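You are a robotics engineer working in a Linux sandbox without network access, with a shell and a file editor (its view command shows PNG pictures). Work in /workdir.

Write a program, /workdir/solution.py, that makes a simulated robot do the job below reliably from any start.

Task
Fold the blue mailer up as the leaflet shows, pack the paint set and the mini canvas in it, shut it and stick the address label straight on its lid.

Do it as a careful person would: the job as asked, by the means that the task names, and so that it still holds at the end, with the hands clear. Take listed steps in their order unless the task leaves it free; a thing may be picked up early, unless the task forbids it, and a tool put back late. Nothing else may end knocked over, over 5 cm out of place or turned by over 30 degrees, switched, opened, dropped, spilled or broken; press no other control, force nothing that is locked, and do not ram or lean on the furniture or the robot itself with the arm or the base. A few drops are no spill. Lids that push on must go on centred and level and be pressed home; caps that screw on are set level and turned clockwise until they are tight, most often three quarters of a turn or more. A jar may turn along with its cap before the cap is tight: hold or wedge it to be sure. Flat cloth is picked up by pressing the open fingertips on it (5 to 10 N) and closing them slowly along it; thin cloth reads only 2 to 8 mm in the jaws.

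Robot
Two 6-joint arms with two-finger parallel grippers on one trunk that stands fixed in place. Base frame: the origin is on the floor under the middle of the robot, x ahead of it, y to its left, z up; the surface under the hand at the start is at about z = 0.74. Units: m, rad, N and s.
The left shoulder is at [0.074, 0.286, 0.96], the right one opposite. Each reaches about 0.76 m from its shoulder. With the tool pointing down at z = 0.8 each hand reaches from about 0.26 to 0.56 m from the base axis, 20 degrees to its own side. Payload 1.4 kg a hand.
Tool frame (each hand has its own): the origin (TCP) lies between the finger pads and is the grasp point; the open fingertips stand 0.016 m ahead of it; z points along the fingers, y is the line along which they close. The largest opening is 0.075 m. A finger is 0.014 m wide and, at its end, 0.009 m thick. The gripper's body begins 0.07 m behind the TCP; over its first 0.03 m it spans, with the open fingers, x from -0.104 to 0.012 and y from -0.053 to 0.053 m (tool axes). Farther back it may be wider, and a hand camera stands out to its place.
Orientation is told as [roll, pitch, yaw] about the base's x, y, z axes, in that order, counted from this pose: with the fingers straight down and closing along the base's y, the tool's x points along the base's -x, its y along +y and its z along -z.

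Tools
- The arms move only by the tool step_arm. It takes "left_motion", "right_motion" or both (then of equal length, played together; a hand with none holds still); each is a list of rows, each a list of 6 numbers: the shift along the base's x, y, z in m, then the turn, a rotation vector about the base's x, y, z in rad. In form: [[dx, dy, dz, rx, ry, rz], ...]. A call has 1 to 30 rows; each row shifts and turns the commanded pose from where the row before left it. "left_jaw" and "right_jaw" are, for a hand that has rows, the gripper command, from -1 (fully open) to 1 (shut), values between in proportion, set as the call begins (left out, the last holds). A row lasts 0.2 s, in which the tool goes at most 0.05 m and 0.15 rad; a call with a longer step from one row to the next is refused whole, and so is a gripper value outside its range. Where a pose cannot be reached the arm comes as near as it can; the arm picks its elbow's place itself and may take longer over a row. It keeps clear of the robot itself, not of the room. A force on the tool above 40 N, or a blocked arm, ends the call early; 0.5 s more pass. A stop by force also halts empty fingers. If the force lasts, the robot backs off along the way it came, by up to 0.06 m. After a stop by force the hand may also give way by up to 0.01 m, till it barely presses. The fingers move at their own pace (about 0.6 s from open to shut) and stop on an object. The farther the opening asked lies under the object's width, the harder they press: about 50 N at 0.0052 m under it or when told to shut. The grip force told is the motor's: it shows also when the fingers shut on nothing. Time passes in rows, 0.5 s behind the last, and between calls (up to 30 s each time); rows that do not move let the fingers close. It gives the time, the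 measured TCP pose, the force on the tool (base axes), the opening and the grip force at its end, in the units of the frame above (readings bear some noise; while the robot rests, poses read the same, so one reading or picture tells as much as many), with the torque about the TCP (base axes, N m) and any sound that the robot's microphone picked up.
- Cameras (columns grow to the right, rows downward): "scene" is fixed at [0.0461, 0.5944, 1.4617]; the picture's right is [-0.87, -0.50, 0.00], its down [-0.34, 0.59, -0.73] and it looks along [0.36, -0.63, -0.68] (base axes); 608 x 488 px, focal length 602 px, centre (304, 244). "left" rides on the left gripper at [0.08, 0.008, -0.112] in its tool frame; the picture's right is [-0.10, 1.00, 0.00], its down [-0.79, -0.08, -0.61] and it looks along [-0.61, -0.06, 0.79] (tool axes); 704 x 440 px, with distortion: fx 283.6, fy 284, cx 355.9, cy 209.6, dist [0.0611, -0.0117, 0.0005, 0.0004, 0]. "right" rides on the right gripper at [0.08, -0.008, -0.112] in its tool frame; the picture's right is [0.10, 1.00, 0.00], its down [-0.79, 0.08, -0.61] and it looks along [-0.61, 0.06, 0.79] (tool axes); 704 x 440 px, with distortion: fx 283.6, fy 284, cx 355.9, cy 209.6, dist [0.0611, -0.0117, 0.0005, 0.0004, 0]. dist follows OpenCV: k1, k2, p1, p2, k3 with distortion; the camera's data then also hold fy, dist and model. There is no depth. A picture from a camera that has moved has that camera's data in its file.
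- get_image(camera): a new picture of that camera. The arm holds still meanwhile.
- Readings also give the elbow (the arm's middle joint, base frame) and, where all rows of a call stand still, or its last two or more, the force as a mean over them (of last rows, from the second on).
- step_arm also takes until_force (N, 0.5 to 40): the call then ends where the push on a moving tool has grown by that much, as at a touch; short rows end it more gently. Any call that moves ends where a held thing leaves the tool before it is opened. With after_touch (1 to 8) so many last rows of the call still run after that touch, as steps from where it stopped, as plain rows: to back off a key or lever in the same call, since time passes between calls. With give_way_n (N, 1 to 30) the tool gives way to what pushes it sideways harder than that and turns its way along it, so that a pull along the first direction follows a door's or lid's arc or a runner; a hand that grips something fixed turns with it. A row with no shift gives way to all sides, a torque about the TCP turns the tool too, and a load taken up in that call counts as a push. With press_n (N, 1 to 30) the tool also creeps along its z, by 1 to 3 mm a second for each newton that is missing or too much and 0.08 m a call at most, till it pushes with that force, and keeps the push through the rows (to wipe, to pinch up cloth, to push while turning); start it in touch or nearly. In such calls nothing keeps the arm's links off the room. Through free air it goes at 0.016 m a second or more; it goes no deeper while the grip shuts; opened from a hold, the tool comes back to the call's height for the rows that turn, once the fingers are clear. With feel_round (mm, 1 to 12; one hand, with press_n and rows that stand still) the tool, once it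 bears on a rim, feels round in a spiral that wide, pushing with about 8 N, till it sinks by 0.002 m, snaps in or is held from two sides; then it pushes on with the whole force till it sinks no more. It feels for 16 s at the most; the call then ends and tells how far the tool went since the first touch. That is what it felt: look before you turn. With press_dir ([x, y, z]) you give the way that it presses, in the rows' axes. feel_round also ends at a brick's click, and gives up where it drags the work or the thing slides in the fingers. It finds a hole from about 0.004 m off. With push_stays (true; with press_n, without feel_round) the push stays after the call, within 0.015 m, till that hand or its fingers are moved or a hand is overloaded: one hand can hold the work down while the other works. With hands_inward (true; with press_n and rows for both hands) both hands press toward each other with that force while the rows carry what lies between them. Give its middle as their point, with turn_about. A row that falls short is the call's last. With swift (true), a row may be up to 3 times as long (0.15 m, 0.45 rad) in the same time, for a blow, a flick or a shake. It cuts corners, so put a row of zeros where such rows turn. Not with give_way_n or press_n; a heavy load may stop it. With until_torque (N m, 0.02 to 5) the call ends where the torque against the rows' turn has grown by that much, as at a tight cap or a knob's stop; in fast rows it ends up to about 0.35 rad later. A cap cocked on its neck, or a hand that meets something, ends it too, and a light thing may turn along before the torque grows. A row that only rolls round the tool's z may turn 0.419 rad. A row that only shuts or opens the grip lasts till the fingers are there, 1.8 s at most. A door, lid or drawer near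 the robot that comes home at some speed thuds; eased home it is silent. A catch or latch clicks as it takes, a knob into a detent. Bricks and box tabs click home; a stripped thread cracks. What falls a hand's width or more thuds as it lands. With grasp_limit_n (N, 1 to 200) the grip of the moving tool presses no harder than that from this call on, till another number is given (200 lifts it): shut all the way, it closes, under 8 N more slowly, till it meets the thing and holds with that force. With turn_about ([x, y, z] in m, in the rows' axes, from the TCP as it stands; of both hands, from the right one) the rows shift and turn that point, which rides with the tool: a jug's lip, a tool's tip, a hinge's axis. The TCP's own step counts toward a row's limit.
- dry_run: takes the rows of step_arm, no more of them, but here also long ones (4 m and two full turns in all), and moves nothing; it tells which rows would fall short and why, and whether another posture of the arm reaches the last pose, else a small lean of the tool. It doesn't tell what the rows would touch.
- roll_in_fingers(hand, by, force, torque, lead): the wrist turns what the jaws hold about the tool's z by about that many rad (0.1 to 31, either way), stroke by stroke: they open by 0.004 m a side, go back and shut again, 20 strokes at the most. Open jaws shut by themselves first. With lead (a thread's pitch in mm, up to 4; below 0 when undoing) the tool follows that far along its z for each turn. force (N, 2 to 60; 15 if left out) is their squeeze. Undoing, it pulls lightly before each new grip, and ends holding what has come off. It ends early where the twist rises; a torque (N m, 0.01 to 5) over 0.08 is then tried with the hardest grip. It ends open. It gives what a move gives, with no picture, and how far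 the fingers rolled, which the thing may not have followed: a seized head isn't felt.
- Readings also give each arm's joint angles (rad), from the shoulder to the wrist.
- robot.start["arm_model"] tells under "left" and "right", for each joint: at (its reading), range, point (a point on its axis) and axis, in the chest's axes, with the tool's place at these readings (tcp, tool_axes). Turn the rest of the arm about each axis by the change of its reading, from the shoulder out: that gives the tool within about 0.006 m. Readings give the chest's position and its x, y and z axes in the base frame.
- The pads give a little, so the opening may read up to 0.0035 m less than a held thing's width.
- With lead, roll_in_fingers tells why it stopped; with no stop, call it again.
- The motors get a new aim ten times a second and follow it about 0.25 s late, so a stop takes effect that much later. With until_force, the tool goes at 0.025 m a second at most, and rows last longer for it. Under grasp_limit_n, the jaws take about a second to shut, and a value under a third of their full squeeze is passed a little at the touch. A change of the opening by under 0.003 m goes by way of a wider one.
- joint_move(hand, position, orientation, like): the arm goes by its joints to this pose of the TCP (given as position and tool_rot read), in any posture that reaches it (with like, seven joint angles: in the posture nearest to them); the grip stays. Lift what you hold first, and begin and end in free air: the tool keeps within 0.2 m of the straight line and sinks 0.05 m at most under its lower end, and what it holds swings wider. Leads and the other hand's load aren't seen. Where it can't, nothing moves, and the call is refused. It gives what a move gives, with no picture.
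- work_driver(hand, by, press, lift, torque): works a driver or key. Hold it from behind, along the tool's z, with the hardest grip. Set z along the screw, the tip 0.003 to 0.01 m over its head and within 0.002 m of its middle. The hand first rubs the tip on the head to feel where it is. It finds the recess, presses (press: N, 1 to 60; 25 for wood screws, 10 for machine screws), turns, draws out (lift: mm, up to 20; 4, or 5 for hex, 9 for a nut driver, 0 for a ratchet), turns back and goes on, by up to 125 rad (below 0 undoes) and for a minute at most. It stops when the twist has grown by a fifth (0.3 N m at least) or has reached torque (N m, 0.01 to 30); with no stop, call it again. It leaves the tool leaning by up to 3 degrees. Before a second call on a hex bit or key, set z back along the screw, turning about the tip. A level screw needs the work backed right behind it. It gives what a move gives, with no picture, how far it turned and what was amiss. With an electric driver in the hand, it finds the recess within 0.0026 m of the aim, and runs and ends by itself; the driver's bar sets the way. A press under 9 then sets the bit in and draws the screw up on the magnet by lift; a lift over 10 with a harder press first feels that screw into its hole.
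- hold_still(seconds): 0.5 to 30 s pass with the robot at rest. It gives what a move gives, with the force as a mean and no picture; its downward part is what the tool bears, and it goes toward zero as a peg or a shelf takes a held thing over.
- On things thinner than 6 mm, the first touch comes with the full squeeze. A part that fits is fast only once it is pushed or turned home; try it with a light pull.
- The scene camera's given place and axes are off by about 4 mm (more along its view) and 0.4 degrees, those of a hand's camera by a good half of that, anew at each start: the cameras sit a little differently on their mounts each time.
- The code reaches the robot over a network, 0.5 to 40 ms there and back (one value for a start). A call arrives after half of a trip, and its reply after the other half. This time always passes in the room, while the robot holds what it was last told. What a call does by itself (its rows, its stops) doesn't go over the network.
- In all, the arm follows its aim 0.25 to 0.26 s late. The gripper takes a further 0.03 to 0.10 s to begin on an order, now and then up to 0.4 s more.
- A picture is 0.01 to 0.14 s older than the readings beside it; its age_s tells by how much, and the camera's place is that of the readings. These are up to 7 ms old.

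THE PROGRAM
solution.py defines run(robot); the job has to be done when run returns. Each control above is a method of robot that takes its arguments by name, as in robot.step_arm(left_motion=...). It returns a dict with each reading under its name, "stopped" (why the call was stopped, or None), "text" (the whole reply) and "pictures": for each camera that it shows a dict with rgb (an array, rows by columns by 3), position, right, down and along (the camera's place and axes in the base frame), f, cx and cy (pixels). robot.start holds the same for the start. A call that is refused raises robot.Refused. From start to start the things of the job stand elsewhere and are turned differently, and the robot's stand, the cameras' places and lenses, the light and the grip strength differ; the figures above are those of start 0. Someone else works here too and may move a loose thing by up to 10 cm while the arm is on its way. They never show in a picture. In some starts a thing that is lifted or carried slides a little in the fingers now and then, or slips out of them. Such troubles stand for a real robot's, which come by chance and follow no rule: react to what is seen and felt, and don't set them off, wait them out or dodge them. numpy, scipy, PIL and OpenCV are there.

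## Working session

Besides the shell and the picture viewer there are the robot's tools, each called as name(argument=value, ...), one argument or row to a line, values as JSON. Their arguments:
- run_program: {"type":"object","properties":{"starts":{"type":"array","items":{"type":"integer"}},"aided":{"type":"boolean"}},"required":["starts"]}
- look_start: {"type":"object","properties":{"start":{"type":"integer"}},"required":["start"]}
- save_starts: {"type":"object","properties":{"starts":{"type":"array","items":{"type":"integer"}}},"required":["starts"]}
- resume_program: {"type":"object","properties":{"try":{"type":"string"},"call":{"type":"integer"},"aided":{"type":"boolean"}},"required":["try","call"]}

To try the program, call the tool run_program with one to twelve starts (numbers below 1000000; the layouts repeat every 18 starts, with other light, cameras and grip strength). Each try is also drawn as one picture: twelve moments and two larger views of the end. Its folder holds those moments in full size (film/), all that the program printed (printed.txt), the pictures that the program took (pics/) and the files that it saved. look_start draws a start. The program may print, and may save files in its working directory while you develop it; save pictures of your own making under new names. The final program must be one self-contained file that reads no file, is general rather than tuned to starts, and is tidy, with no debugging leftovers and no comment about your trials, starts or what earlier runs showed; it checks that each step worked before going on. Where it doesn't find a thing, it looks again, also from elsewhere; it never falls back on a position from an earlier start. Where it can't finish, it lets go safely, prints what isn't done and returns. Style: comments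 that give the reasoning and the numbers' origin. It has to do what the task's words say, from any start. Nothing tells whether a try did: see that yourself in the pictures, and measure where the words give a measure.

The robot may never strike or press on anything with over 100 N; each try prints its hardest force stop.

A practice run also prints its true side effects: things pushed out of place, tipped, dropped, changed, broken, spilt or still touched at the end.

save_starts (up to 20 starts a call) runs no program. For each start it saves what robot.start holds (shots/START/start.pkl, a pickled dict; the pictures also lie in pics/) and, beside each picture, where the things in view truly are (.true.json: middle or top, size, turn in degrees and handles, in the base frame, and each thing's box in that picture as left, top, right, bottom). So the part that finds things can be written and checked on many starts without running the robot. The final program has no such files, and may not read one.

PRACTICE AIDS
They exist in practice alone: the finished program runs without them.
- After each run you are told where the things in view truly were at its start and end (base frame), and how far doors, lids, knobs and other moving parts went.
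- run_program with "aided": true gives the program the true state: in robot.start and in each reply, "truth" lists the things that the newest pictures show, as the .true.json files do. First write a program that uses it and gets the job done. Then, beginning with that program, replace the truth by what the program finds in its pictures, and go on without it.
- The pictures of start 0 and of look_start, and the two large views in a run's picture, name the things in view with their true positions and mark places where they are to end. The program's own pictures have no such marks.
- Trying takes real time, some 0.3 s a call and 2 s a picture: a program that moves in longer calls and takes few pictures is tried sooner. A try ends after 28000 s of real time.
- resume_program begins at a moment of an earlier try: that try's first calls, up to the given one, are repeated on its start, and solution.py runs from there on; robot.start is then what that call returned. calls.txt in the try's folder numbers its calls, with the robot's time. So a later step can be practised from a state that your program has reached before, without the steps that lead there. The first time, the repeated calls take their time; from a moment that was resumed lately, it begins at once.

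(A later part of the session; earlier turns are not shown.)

```bash
cd /workdir && cat src/bench.py
```

```text
class Bench:
    """The robot with what it knows of the table and the mailer."""

    def __init__(self, rig):
        self.rig, self.arms = rig, list(rig.arms.values())
        self.room, self.mailer = Room.unseen(), Mailer(np.eye(4))
        self.things = *self.goods, self.label = loose_things()
        self.parking = {arm: parking(arm, rig.scene[:3, 3]) for arm in self.arms}

    def survey(self):
        blank, views = calibrate(self)
        self.mailer, self.rig.scene = Mailer(blank), views[0].T
        for thing in self.things:
            if not thing.find(views):
                raise Trouble(f"the {thing.name} isn't to be seen")
        self.room = Room.mapped(views, blank, [thing.boxes()[0] for thing in self.things])
        self.note_things()

    def note_things(self, without=None):
        self.room.set_things([box for thing in self.things if thing is not without and not thing.packed for box in thing.boxes()])

    def other(self, arm):
        return self.rig.right if arm is self.rig.left else self.rig.left

    def clear(self, arm, poses, shape, commands=None):
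        """The clearance of each pose from the room, the robot and the mailer."""
        poses, other = np.array(poses), self.other(arm)
        balls = arm.kin.shape(poses, shape)
        gaps = [self.room.gap(balls), self.mailer.gap(balls)]
        for own, others in ((poses, other.aim), (arm.commanded(poses) if commands is None else commands, other.command)):
            beside = other.kin.shape(others, hand_shape(other.opening), True)
            gaps.append([gap_between(b, beside) for b in arm.kin.shape(own, shape, True)])
        return np.min(gaps, 0)

    def travel(self, arm, target, width=None):
        """To a pose through free air: by the joints, lifted and drawn back as far as it takes."""
        kin, shape = arm.kin, np.vstack([hand_shape(max(arm.opening, width or 0)), arm.load])
        command, end = arm.solve(target)
        if kin.margin(end) < 0:
            raise Trouble(f"the {arm.hand} hand can't reach {np.round(target[:3, 3], 3)}")
        start = kin.posture(arm.command)
        start = arm.q if np.isnan(start).any() else start
        share = np.linspace(0, 1, 21)
        joints = start + share[:, None] * (end - start)
        direct = [kin.forward(q)[0] for q in joints]
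        corrections = np.array([between(arm.aim @ inv(direct[0]), target @ inv(command), s) for s in share])
        bulge = np.minimum(1, 5 * np.minimum(share, 1 - share))
        best = (-np.inf, None)
        for up, back, out in DETOURS:
            bent = kin.posture(np.array([shifted(T, b * np.array([-back, arm.side * out, up]))
                                         for b, T in zip(bulge, direct)]))
            if np.isnan(bent).any():
                continue
            bent = np.clip(bent, np.minimum(joints, kin.range[:, 0] + 0.06), np.maximum(joints, kin.range[:, 1] - 0.06))
            path = np.array([kin.forward(q)[0] for q in bent])
            gaps = self.clear(arm, corrections @ path, shape, path)
            spare = (gaps - np.minimum(0.02, np.interp(share, [0, 0.2, 0.8, 1], [gaps[0], 0.02, 0.02, gaps[-1]]))).min()
            if spare > best[0] + 0.002 and bent[1:-1, 2].min() > 0.5:
                best = (spare, path)
            if best[0] > -0.002:
                break
        if best[0] < -0.018:
            raise Trouble(f"the {arm.hand} hand finds no free way")
        rows = [arm.correction(kin.posture(T)) @ T for T in thinned(best[1], 0.25)[:-1]]
        self.rig.play({arm: rows + [target]}, None if width is None else {arm: width})
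        self.rig.settle(arm)

    def park(self, *arms):
        for arm in arms or self.arms:
            if np.linalg.norm(arm.aim - self.parking[arm]) > 0.01:
                self.travel(arm, self.parking[arm])

    def look(self, arm, *loose, stay=False, thorough=False):
        """Brings the mailer's state up to date, from more places if need be; loose are the creases just worked on.

        Tells whether the pictures have left nothing open.
        """
        expected, near = self.mailer, self.mailer.at("floor", 0, 40)
        views, scenes = [], []
        for count in range(5):
            views.append(Sight(self.rig.look(arm.hand), near))
            scenes.append(Sight(self.rig.look("scene"), near))
            scene = max(scenes, key=lambda sight: (sight.votes > 0).sum())
            fit = Fit([scene] + views[-3:], expected, loose)
            if fit.misfit > 0.8:
                fit = max(fit, Fit(fit.sights, expected, loose if count < 2 else NAMES, wide=True), key=lambda f: f.score)
            debug_fit(self, fit, count)
            if fit.misfit < 0.8:
                self.mailer, near = fit.mailer, fit.mailer.at("floor", 0, 40)
                if stay or count > 1 or not (fit.open_questions() or thorough and count == 0):
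                    # What counts is where things are for the hands, so the fixed camera follows theirs by degrees.
                    self.rig.scene = between(scene.calibrated, scene.camera.T, 0.5 * (fit.misfit < 0.6))
                    return not fit.open_questions()
            if stay:
                break
            if not self.other(arm).retreat:
                with contextlib.suppress(Trouble):
                    self.park(self.other(arm))
                arm = self.other(arm) if count == 2 else arm
            self.view(arm, fit.open_questions(), views)
        if fit.misfit > 1.2:
            raise Trouble("the mailer can't be made out")
        self.mailer = fit.mailer
        return False

    def view(self, arm, wanted, earlier):
        """Takes the hand to where its camera sees some panels well, and from another side than before."""
        m, wanted = self.mailer, NAMES if "floor" in wanted else wanted or NAMES
        target = np.mean([apply(m.frame(name), EDGES[name].mean(0)) for name in wanted], 0) / 2 + m.at("floor", 0, 0, 30) / 2
        options = []
        for *angles, distance in itertools.product(range(-90, 91, 45), (-25, 0, 25, 45), (-25, 0, 25), (0.24, 0.29)):
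            axes = attitude(arm, *angles)
            # The middle of what the fingers leave free of the picture lies 17 degrees off their direction.
            eye = target - distance * axes @ [-0.29, 0, 0.96]
            T = pose(eye - axes @ arm.mount[:3, 3], axes)
            if arm.room(T) > 0.012 and self.clear(arm, [T], OPEN_HAND)[0] > 0.035:
                weights = marks_seen(eye, 60, state_of(m)[None])[2][0]
                seen = sum(math.sqrt(weights[MARK_PANEL == NAMES.index(name)].sum()) for name in wanted)
                apart = min((np.linalg.norm(unit(eye - target) - unit(sight.eye - target)) for sight in earlier), default=1)
                options.append((seen * (0.4 + min(apart, 0.6)) / (1 + rows_between(arm.aim, T, 0.25) / 100), len(options), T))
        for *_, T in sorted(options, reverse=True)[:4]:
            with contextlib.suppress(Trouble):
                return self.travel(arm, T)
        self.park(arm)

    def slide(self, arm, way, stations):
        """Takes hold of the mailer and slides it through some stations."""
        rig, start, width = self.rig, stations[0], way.how[1]
        above, grasp = way.poses
        self.park(self.other(arm))
        self.travel(arm, start @ above, width)
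        rig.move({arm: start @ grasp}, speed=0.1)
        rig.grip({arm: 0}, grasp_limit_n=30)
        if 0.001 < arm.opening < 0.013:
            rig.play({arm: thinned([shifted(S @ grasp, 0.006 * EZ) for S in stations] + [stations[-1] @ grasp], 0.12)})
            self.mailer = self.mailer.moved(stations[-1])
        rig.grip({arm: width})
        rig.move({arm: self.mailer.T @ above}, speed=0.15)

    def shove(self, choices, routes):
        """Pushes the flat blank by its cut edge toward where some step can be done. Tells if it found a way to."""
        m, best, corners = self.mailer, (-np.inf,), np.pad(box_corners(-0.1, 0.1, -0.05, 0.15), ((0, 0), (0, 2)))

        def values(stations):
            for choice in choices:
                choice.weigh(stations)
            return np.clip([choice.value for choice in choices], 0, 0.02).max(0)

        def apart(stations, T):
            return np.linalg.norm(placed(stations, corners) - placed(T, corners), axis=-1).mean(-1)

        near = routes.stations[np.argsort(apart(routes.stations, m.T))[:3000:2]]
        good = near[values(near) > GOOD]
        for point, out in zip(*edge_points(OUTLINE, 0.03)):
            # The finger comes down 0.008 m off the edge; the blank may go less far than foreseen, or farther.
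            stations = m.T @ np.array([pushed(point, -out, length) for length in (0.035, 0.05, 0.065)])
            if rims_gap(m.rims(), stations, self.room).min() < 0.006 or not self.room.bears(placed(stations, MIDDLE)).all():
                continue
            # Leaning toward the robot, the fingers reach the far edges too.
            for lean, arm, turn in itertools.product((0, 18, 32), self.arms, (90, 180, 270)):
                axes = m.own().leaning(180 - math.degrees(yaw_of(m.T)), lean, math.degrees(math.atan2(out[1], out[0])) + turn)
                first, last = (standing_on(point + along * out, axes) for along in (0.015, -0.043))
                way = Way([shifted(first, 0.05 * EZ), first, last, shifted(last, 0.05 * EZ)], SHUT_HAND, None)
                if (m.own().gap(placed(first, SHUT_HAND)) > 0.002 and self.room.bears((m.T @ way.poses)[:, :3, 3])
                        and way.clearance(arm, m.T[None], self.room, True)[0] > 0.01):
                    worth = values(stations).mean() - 0.2 * apart(good, stations[1]).min(initial=1)
                    best = max(best, (worth, arm, way, stations[1]), key=lambda option: option[0])
                    break
        if len(best) == 1:
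            return False
        _, arm, way, station = best
        debug('shove', arm.hand, tip_of(way.poses[1]) * 1000, station[:2, 3], math.degrees(yaw_of(station)), best[0])
        above, first, last, away = m.T @ way.poses
        self.park(self.other(arm))
        self.travel(arm, above, 0)
        self.rig.move({arm: shifted(first, 0.008 * EZ)}, speed=0.1)
        stroke = [arm.loaded(T, -4 * EZ) for T in (first, last)] + [shifted(between(last, first, 0.1), 0.008 * EZ)]
        self.rig.move({arm: stroke}, speed=0.03)
        self.rig.move({arm: away}, speed=0.1)
        self.mailer = m.moved(station)
        self.look(arm, thorough=True)
        return True

    def arrange(self, steps):
        """Slides the mailer, if need be, to where one of some steps can be done; gives that step and its plan."""
        for attempt in range(8):
            choices = [Choice(step, self) for step in steps]
            here, step = max(((c.best(0), c.step) for c in choices), key=lambda o: o[0][0])
            if here[0] > (GOOD if attempt == 0 else 0.009):
                return step, here[1:]
            routes = Routes(self)
            reached = np.flatnonzero(np.isfinite(routes.cost))
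            # A sample of the stations will do; it is densest near by.
            odds = np.random.default_rng(attempt).random(len(reached)) * (routes.cost[reached] + 20)
            reached = reached[np.argsort(np.where(reached == routes.first, 0, odds))[:2500]]
            for choice in choices:
                choice.weigh(routes.stations[reached])
            # A station counts by the steps that it serves well, less the trouble of getting there.
            worth = lambda value: np.where(value > TIGHT, np.minimum(value / (1.5 * GOOD), 1) ** 2, 0)
            total = lambda worths: worths.max(0) + 0.25 * worths.sum(0)
            hope = total(np.array([worth(c.value) for c in choices])) - routes.cost[reached] / 300
            best = (-np.inf, None, None)
            for k in np.argsort(-hope)[:400]:
                if hope[k] < best[0] + 0.03:
                    break
                values = np.array([c.best(k)[0] for c in choices])
                score = total(worth(values)) - routes.cost[reached[k]] / 300
                if values.max() > TIGHT and score > best[0]:
                    best = (score, reached[k], values)
            if best[1] is None:
                if max(self.mailer.angles.values()) < 30 and attempt < 4 and self.shove(choices, routes) or self.make_room():
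                    continue
                raise Trouble("there is no room to " + steps[0].name)
            if best[1] == routes.first:
                return step, here[1:]
            debug('station', routes.stations[best[1]][:2, 3], round(math.degrees(yaw_of(routes.stations[best[1]]))), best[2] * 1000, routes.cost[best[1]])
            (arm, way), stations = routes.first_stroke(best[1])
            debug('   slide', arm.hand, way.how[0], len(stations))
            try:
                self.slide(arm, way, stations)
            except Trouble as trouble:
                debug('!!', trouble)
                self.withdraw([arm])
            self.look(arm)
        raise Trouble("the mailer can't be brought into place to " + steps[0].name)

    def do(self, steps):
        """Does some steps in the order that their places suggest, each until the mailer shows that it has worked."""
        tries = dict.fromkeys(steps, 0)
        while steps := [step for step in steps if not step.done(self.mailer, tries[step])]:
            step = max(steps, key=tries.get)
            if tries[step] >= 5:
                raise Trouble("it didn't work to " + step.name)
            step, (arm, way, holder, *holds) = self.arrange(steps)
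            debug('--', step.name, arm.hand, way.how, *[hold.how for hold in holds])
            tries[step] += 1
            step.failures += ((arm, way.how, self.mailer.T),)
            try:
                if not holds:
                    self.park(holder)
                step.run(self, arm, way, holder, *holds)
            except Trouble as trouble:
                debug('!!', trouble)
                self.withdraw([arm, holder], step.opening)
                self.look(arm, *step.loose, thorough=True)

    def grasps_on(self, thing, mind_mailer=True):
        """For each arm and tilt of the hand with which a thing can be picked up: the clearance and the grasp."""
        self.note_things(without=thing)
        found = {}
        # The jaws square a thing up that lies a little askew between them.
        for arm, tilt, flip, skew in itertools.product(self.arms, Thing.TILTS, (1, -1), (0, -0.25, 0.25)):
            G = thing.T @ pose(axes=rot(skew * EZ)) @ thing.grasp(flip, tilt)
            way = Way([shifted(G, 0.075 * EZ), G], hand_shape(2 * thing.half[1] + 0.02), None)
            gap = way.clearance(arm, np.eye(4)[None], self.room, True)[0]
            if mind_mailer:
                gap = min(gap, self.mailer.gap(placed(way.poses, upper(way.shape, 0.006))).min() + 0.004)
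            gap = min(gap, 0.01) if skew else gap
            if gap > found.get((arm, tilt), (TIGHT,))[0]:
                found[arm, tilt] = (gap, G)
        self.note_things()
        return found

    def find_again(self, thing, arm):
        """Looks for a thing where it should be; if it isn't there, all over the table and in the box."""
        cameras, expected = [self.rig.look(name) for name in (arm.hand, "scene")], thing.T
        if not thing.find(cameras, expected, 0.11):
            self.park()
            cameras = [self.rig.look("scene")]
            for seeker in self.arms:
                for T in overviews(seeker):
                    with contextlib.suppress(Trouble):
                        self.travel(seeker, T)
                        cameras.append(self.rig.look(seeker.hand))
                self.park(seeker)
            in_box = [shifted(self.mailer.T, (CARD + level) * EZ) for level in (0, self.goods[0].height)]
            if not (any(thing.find(cameras, T, 0.04) for T in in_box if thing in self.goods) or thing.find(cameras)):
                raise Trouble(f"the {thing.name} isn't to be seen")
        thing.packed = (np.abs(apply(inv(self.mailer.T), thing.T[:3, 3])[:2]) < [0.05, 0.025]).all()
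        thing.moved_aside &= np.linalg.norm((thing.T - expected)[:3, 3]) < 0.03
        self.note_things()
        debug_found(self, thing)

    def find_stuck_label(self, arm):
        """Looks for the label on the lid, a second time with the hands out of the way. Tells if it is there."""
        lid = shifted(self.mailer.T, HEIGHT / 1000 * EZ)
        for again in (False, True):
            if again:
                self.park()
                self.view(arm, ["lid"], [])
            if self.label.stuck.find([self.rig.look(name) for name in (arm.hand, "scene")], lid, 0.05):
                return True
        return False

    def confirm(self, thing, arm):
        """Looks at a thing from close by before it is touched; gives the small change of its pose."""
        before, hovering = thing.T, arm.aim
        self.find_again(thing, arm)
        change = inv(before) @ thing.T
        change = change @ pose(axes=rot(np.pi * (change[0, 0] < 0) * EZ))
        if np.linalg.norm(change[:3, 3]) > 0.015 or abs(yaw_of(change)) > 0.15 or np.linalg.norm(arm.aim - hovering) > 0.01:
            raise Trouble(f"the {thing.name} has been moved")
        return before @ change @ inv(before)

    def carry(self, thing, arm, flip, tilt, goal):
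        """Picks a thing up and sets it down at goal; 0.075 m up, it passes over the box's walls."""
        rig, width = self.rig, 2 * thing.half[1]
        _, G = self.grasps_on(thing).get((arm, tilt), (0, None))
        if G is None:
            raise Trouble(f"the {thing.name} can't be got at")
        self.travel(arm, shifted(G, 0.075 * EZ), min(0.075, width + 0.024))
        G = self.confirm(thing, arm) @ G
        rig.move({arm: [shifted(G, 0.04 * EZ), G]}, speed=0.1)
        rig.play({arm: [arm.aim] * 5}, {arm: 0}, grasp_limit_n=30)

        def held():
            return abs(arm.opening - width + 0.001) < 0.004

        try:
            if held():
                rig.move({arm: shifted(G, 0.075 * EZ)}, speed=0.12)
                arm.load = placed(inv(G) @ thing.T, np.pad(np.vstack([thing.outline, thing.outline / 2]), ((0, 0), (0, 2))))
            self.note_things(without=thing)
            # If the way to the goal turns out to be barred, the thing is put back where it was.
            for place, G in ((goal, goal @ thing.grasp(flip, tilt)), (thing.T, G)):
                with contextlib.suppress(Trouble):
                    if held():
                        self.travel(arm, shifted(G, 0.075 * EZ))
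                    if held():
                        rig.move({arm: shifted(G, 0.015 * EZ)}, speed=0.1)
                        rig.move({arm: G}, speed=0.04)
                if not held():
                    raise Trouble(f"the {thing.name} isn't in the hand")
                if np.linalg.norm(tip_of(arm.now()) - tip_of(G)) < 0.012:
                    break
                rig.move({arm: shifted(arm.aim, max(0, G[2, 3] + 0.075 - arm.aim[2, 3]) * EZ)}, speed=0.1)
            rig.grip({arm: width + 0.008})
            rig.move({arm: shifted(G, 0.075 * EZ)}, speed=0.12)
            thing.T = place
        finally:
            arm.load = arm.load[:0]
            self.find_again(thing, arm)

    def spare_place(self, thing, grasps):
        """The arm, the grasp and the place with which a thing is best got out of the way, or None."""
        self.note_things(without=thing)
        places = np.array([on_table(x, y, yaw) for x, y, yaw in itertools.product(
            np.arange(0.22, 0.56, 0.02), np.arange(-0.6, 0.6, 0.02), np.radians(np.arange(0, 180, 30)))])
        spots = placed(places, np.pad(np.vstack([thing.outline * 1.3, thing.outline * [0, 1.8]]), ((0, 0), (0, 2))))
        free = np.minimum(self.room.gap(spots, "card"), self.mailer.gap(spots) - 0.03)
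        places = places[self.room.bears(spots) & (free > 0.02)]
        gaps = {}
        for arm, tilt, flip in itertools.product(self.arms, Thing.TILTS, (1, -1)):
            G = thing.grasp(flip, tilt)
            gaps[arm, flip, tilt] = Way([shifted(G, 0.075 * EZ), G], OPEN_HAND, None).clearance(arm, places, self.room, True)
        self.note_things()
        # The mailer is worked on midway between the shoulders.
        worth = np.minimum(np.abs(places[:, 1, 3] + 0.05), 0.42) - 0.1 * np.linalg.norm(places[:, :2, 3] - thing.T[:2, 3], axis=1)
        # From there it has to be picked up again with a tilt that fits into the box.
        worth += 10 * np.clip([gap for (_, _, tilt), gap in gaps.items() if -24 <= tilt <= 0], 0, GOOD).max(0)
        best = (-np.inf, None)
        for (arm, flip, tilt), gap in gaps.items():
            if (arm, tilt) in grasps and (gap > GOOD).any():
                values = np.where(gap > GOOD, worth + np.minimum(gap, 0.03), -np.inf)
                value = values.max() + 5 * min(grasps[arm, tilt][0], GOOD) - 5e-4 * abs(tilt)
                best = max(best, (value, (arm, flip, tilt, places[values.argmax()])), key=lambda option: option[0])
        return best[1]

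    def move_aside(self, thing):
        """Carries a thing that is in the way, or hard to get at, to a free place at the side."""
        for _ in range(3):
            if not self.grasps_on(thing):
                self.room.review(thing)
            plan = self.spare_place(thing, self.grasps_on(thing))
            if plan is None:
                break
            debug('aside', thing.name, thing.T[:2, 3], plan[0].hand, plan[1:3], plan[3][:2, 3])
            try:
                self.park(self.other(plan[0]))
                self.carry(thing, *plan)
                break
            except Trouble as trouble:
                debug('!!', trouble)
                self.withdraw([plan[0]])
        thing.moved_aside = True

    def make_room(self, within=np.inf):
        """Moves the thing aside that is nearest to the mailer, if any is within some distance."""
        gaps = {thing: self.mailer.gap(placed(thing.T, np.pad(along_outline(thing.outline, 0.01), ((0, 0), (0, 1)))))
                for thing in self.goods if not thing.moved_aside and not thing.packed}
        near = [thing for thing in sorted(gaps, key=gaps.get) if gaps[thing] < within]
        for thing in near[:1]:
            self.move_aside(thing)
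        return bool(near)

    def withdraw(self, arms, opening=0.03):
        """Lets go, draws the hands back out the way their fingers point, as far as they can, and parks them."""
        for arm in arms:
            arm.retreat = None
        for arm in arms:
            with contextlib.suppress(Trouble):
                if arm.aim[2, 3] < TABLE + 0.2:
                    self.rig.move({arm: arm.now()}, speed=0.1)
        for arm in sorted(arms, key=lambda arm: arm.opening > 0.001):
            if arm.aim[2, 3] < TABLE + 0.2:
                with contextlib.suppress(Trouble):
                    if 0.001 < arm.opening < opening:
                        self.rig.grip({arm: opening})
                        self.rig.move({arm: arm.now()}, speed=0.1)
                options = [shifted(arm.aim, length * unit(up * EZ - arm.aim[:3, 2]))
                           for length in (0.11, 0.08, 0.05, 0.02) for up in (0, 0.4, 1, 10)]
                with contextlib.suppress(Trouble, StopIteration):
                    self.rig.move({arm: next(T for T in options if arm.room(T) > 0.002)}, speed=0.1)
        for arm in list(arms) * 2:
            with contextlib.suppress(Trouble):
                self.park(arm)

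    def press(self, arm, hold, force, first=True):
        """Holds the mailer down with shut fingertips; if this comes first, the other hand makes way."""
        above, T = self.mailer.T @ hold.poses
        other = self.other(arm)
        beside = other.kin.shape(other.aim, OPEN_HAND, True)
        if first and min(gap_between(arm.kin.shape(P, SHUT_HAND, True), beside) for P in (above, T)) < 0.05:
            self.park(other)
        self.travel(arm, above, 0)
        self.rig.move({arm: shifted(T, -0.012 * T[:3, 2])}, speed=0.15)
        self.rig.move({arm: [shifted(T, -0.003 * EZ), arm.loaded(T, -force * EZ)]}, speed=0.06)
        arm.retreat = [T, above]

    def let_go(self, arm):
        way, arm.retreat = arm.retreat, None
        self.rig.move({arm: way}, speed=0.15)


# Ways round: how far up, back to the robot and out to the arm's own side; the shortest first.
DETOURS = sorted(itertools.product((0, 0.03, 0.06, 0.1, 0.15), (0, 0.04, 0.08, -0.04), (0, 0.06, 0.12)),
                 key=np.linalg.norm)


def thinned(poses, speed):
    """Rows at a steady speed along closely spaced poses."""
    length = np.cumsum([0] + [rows_between(A, B, speed) + 1e-6 for A, B in zip(poses, poses[1:])])
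    places = np.interp(np.linspace(0, length[-1], math.ceil(length[-1]) + 1)[1:], length, np.arange(len(poses)))
    return [between(poses[min(int(s), len(poses) - 2)], poses[min(int(s), len(poses) - 2) + 1],
                    s - min(int(s), len(poses) - 2)) for s in places]
```

```bash
cd /workdir && cat src/job.py src/HEAD && cat src/survey.py
```

```text
def stages(bench):
    """The job as groups of steps; within a group the order is free.

    Flaps are easiest to crease while the blank lies flat, so those of the later pictures are creased first.
    """
    sides = (1, -1)
    creases = [Crease("front", 59.2, (-30, 30), 162, 90, 12), Crease("tuck", 52.3, (-25, 25))]
    creases += [Crease(("top", side), 64.7, (-22, 22)) for side in sides]
    creases += [Crease(("wing", side), 51, (163.7,), 159) for side in sides]
    paint_set, canvas = bench.goods
    labels = [StickLabel(bench, turn) for turn in (0, 180)]
    return [creases, [Ear("front", side) for side in sides], [BackWall()], [Ear("back", side) for side in sides],
            [RollOver(side) for side in sides], [BendTuck()],
            [Pack(bench, paint_set, 0)], [Pack(bench, canvas, paint_set.height)],
            [Shut(labels)], labels, [SmoothLabel(bench)]]


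def faults(bench):
    """What the last pictures show to be wrong with the finished parcel."""
    m, label = bench.mailer, bench.label
    askew = abs((math.degrees(yaw_of(inv(m.T) @ label.stuck.T)) + 45) % 90 - 45)
    checks = {"the lid has come open": m.slope("lid") < 170, "the label isn't on the lid": not label.packed,
              f"the label is {askew:.0f} degrees askew": askew > 5}
    return [fault for fault, found in checks.items() if found]


def run(robot):
    bench = Bench(Rig(robot))
    left = stages(bench)
    try:
        bench.survey()
        for _ in bench.goods:
            bench.make_room(0.03)
        while left:
            bench.do(left[0])
            del left[0]
        print("; ".join(faults(bench)) or "The mailer is folded, packed, shut and labelled.")
    except Exception as trouble:
        # Whatever it was, the hands are to let go and come clear.
        names = dict.fromkeys(step.name for steps in left for step in steps)
        print(f"Stopped because {trouble}. Not done: {', '.join(names)}.")
    finally:
        bench.withdraw(bench.arms)
"""Folds the blue mailer, packs the paint set and the canvas in it, shuts it and sticks the address label on its lid.

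The arms are soft and their readings are some degrees off, so the flat blank first serves as a target on which both are
calibrated. From then on the program keeps a model of the mailer (its place and the angle of each crease) and fits it
to new pictures after each step; a step is repeated until the pictures show that it has worked. Each step offers
several ways to do it, and the planner picks one that the arms can reach without touching anything else. If there is
none, it slides the mailer to a better place, or moves the goods that are to be packed out of the way.

Poses are 4 x 4 matrices in the base frame, in m. Places on the mailer are given in mm and its angles in degrees.
"""


def parking(arm, eye):
    """Above everything that stands on the table, and as far back as it takes to leave the fixed camera's view free."""
    rays = np.array([unit([x, y, TABLE] - eye) for x in np.linspace(0.25, 0.5, 6) for y in np.linspace(-0.25, 0.2, 10)])

    def hides(T):
        balls = arm.kin.shape(T, OPEN_HAND)
        near = np.linalg.norm(np.cross(rays[:, None], balls[:, :3] - eye), axis=-1) < balls[:, 3] + 0.02
        return max(near.any(1).mean(), 0.1)

    return min((pose([x, arm.side * y, 0.98], DOWN) for x, y in ((0.25, 0.42), (0.15, 0.52), (0.08, 0.54))), key=hides)


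def overviews(arm):
    """Poses from which the hand's camera sees the things on the arm's own side and in the middle."""
    return [pose([0.36, arm.side * y, z], attitude(arm, yaw))
            for y, z, yaw in ((0.33, 0.96, -40), (0.2, 0.96, 40), (0.05, 0.98, 0))]


def attitude(arm, yaw=0, outward=0, back=0):
    """Tool axes: turned inward by yaw, the wrist then leaning to its own side and to the robot (degrees)."""
    lean = np.radians([-arm.side * outward, -back, 0])
    return rot(lean) @ rot(np.radians(-arm.side * yaw) * EZ) @ DOWN


# The attitudes span those in which the hands later work; every other one is taken from higher up.
SURVEY_ATTITUDES = [(0, 0, 0), (0, 25, -15), (0, 45, 0), (-45, 35, 0), (-70, 15, 10), (-45, 0, 0), (0, -20, 10),
                    (0, 0, 35), (45, 30, 25), (85, 0, 30), (90, 35, 0), (90, 0, 0), (45, 15, -20), (40, 0, 0)]


def survey_pose(arm, lens, blank, axes, clearance):
    """The pose in this attitude from which the hand's camera sees most of the blank's rim."""
    height = TABLE + clearance - (OPEN_HAND[:, :3] @ axes.T)[:, 2].min()
    rim = apply(blank, RIM[::4])
    # The leaflet stands just behind the blank.
    farthest = max(0.50, rim[:, 0].max())
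    options = []
    for x, y in itertools.product(np.arange(0.22, 0.47, 0.03), np.arange(-0.08, 0.27, 0.03)):
        T = pose([x, arm.side * y, height], axes)
        shape = placed(T, OPEN_HAND)
        if shape[:, 0].max() < farthest and trunk_gap(shape) > 0.04:
            pixels = lens.project(rim, T @ arm.mount)
            # The gripper hides the picture's lower half; a view from nearer the middle is sharper.
            seen = lens.inside(pixels, 15) & (pixels[:, 1] < 250)
            options.append((-seen.mean() + 0.5 * np.linalg.norm(T[:2, 3] - rim[:, :2].mean(0)), x, y, T))
    for *_, T in sorted(options)[:25]:
        if arm.kin.margin(arm.kin.posture(T)) > 0.08:
            return T
    return None


def fit_calibration(rig, sightings, blank):
    """Both arms' calibrations and the blank's pose, from camera poses that were seen against the blank."""
    arms = list(rig.arms.values())
    size = len(Arm.SPREAD)
    weights = {id(c): c.arm.weight(c.q) for c, _, _ in sightings if c.arm}
    whiten = [np.linalg.inv(np.linalg.cholesky(covariance)) for _, _, covariance in sightings]

    def unpack(z):
        fixes = {arm: Arm.USUAL + Arm.SPREAD * z[3 + k * size:3 + (k + 1) * size] for k, arm in enumerate(arms)}
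        return on_table(*(np.r_[blank[:2, 3], yaw_of(blank)] + 0.05 * z[:3])), fixes

    def errors(z):
        place, fixes = unpack(z)
        out = [z]
        for (camera, seen, _), W in zip(sightings, whiten):
            arm, T = camera.arm, camera.given
            if arm:
                T = arm.correction(camera.q, fixes[arm], weights[id(camera)]) @ camera.reading @ arm.lens(fixes[arm])
            d = inv(place @ seen) @ T
            out.append(W @ np.r_[d[:3, 3], cv2.Rodrigues(d[:3, :3])[0].ravel()])
        return np.concatenate(out)

    z = least_squares(errors, np.zeros(3 + 2 * size), 1e-3, 4.0, 3)[0]
    place, fixes = unpack(z)
    for arm in arms:
        command = arm.solve(arm.aim)[0]
        arm.fix = fixes[arm]
        arm.aim = arm.correction(arm.q) @ command
    return place


def calibrate(bench):
    """Finds the flat blank and uses it as the target on which both arms are calibrated. Gives it and all the views."""
    rig, arms = bench.rig, bench.arms
    start = [Camera(p) for p in rig.robot.start["pictures"].values()]
    bench.park()
    views = [rig.look(name) for name in ("scene",) + HANDS]
    blank, quality = find_blank(start + views)
    if quality < 0.5:
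        raise Trouble("the flat mailer isn't to be seen")
    for arm in arms:
        lens = Camera(rig.robot.start["pictures"][arm.hand])
        poses = overviews(arm)[:2]
        # 0.1 m clears the label feeder, the tallest thing near the blank.
        poses += [survey_pose(arm, lens, blank, attitude(arm, *angles), 0.15 - 0.05 * (k % 4 > 0))
                  for k, angles in enumerate(SURVEY_ATTITUDES)]
        for T in poses:
            if T is not None:
                with contextlib.suppress(Trouble):
                    bench.travel(arm, T)
                    views.append(rig.look(arm.hand))
        bench.park(arm)
    sightings = []
    for camera in views:
        found = locate_camera(camera, blank, 0.12 if camera.arm else 0.02)
        if found:
            # How far the scene camera's given pose may be off.
            given = np.diag([0.004, 0.004, 0.008, 0.007, 0.007, 0.007]) ** 2 * (camera.arm is None)
            sightings.append((camera, found[0], found[1] + given))
    blank = fit_calibration(rig, sightings, blank)
    for camera in views[1:]:
        camera.T = camera.arm.correction(camera.q) @ camera.reading @ camera.arm.lens()
    for camera, seen, _ in sightings:
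        camera.T = blank @ seen
    return blank, views
```

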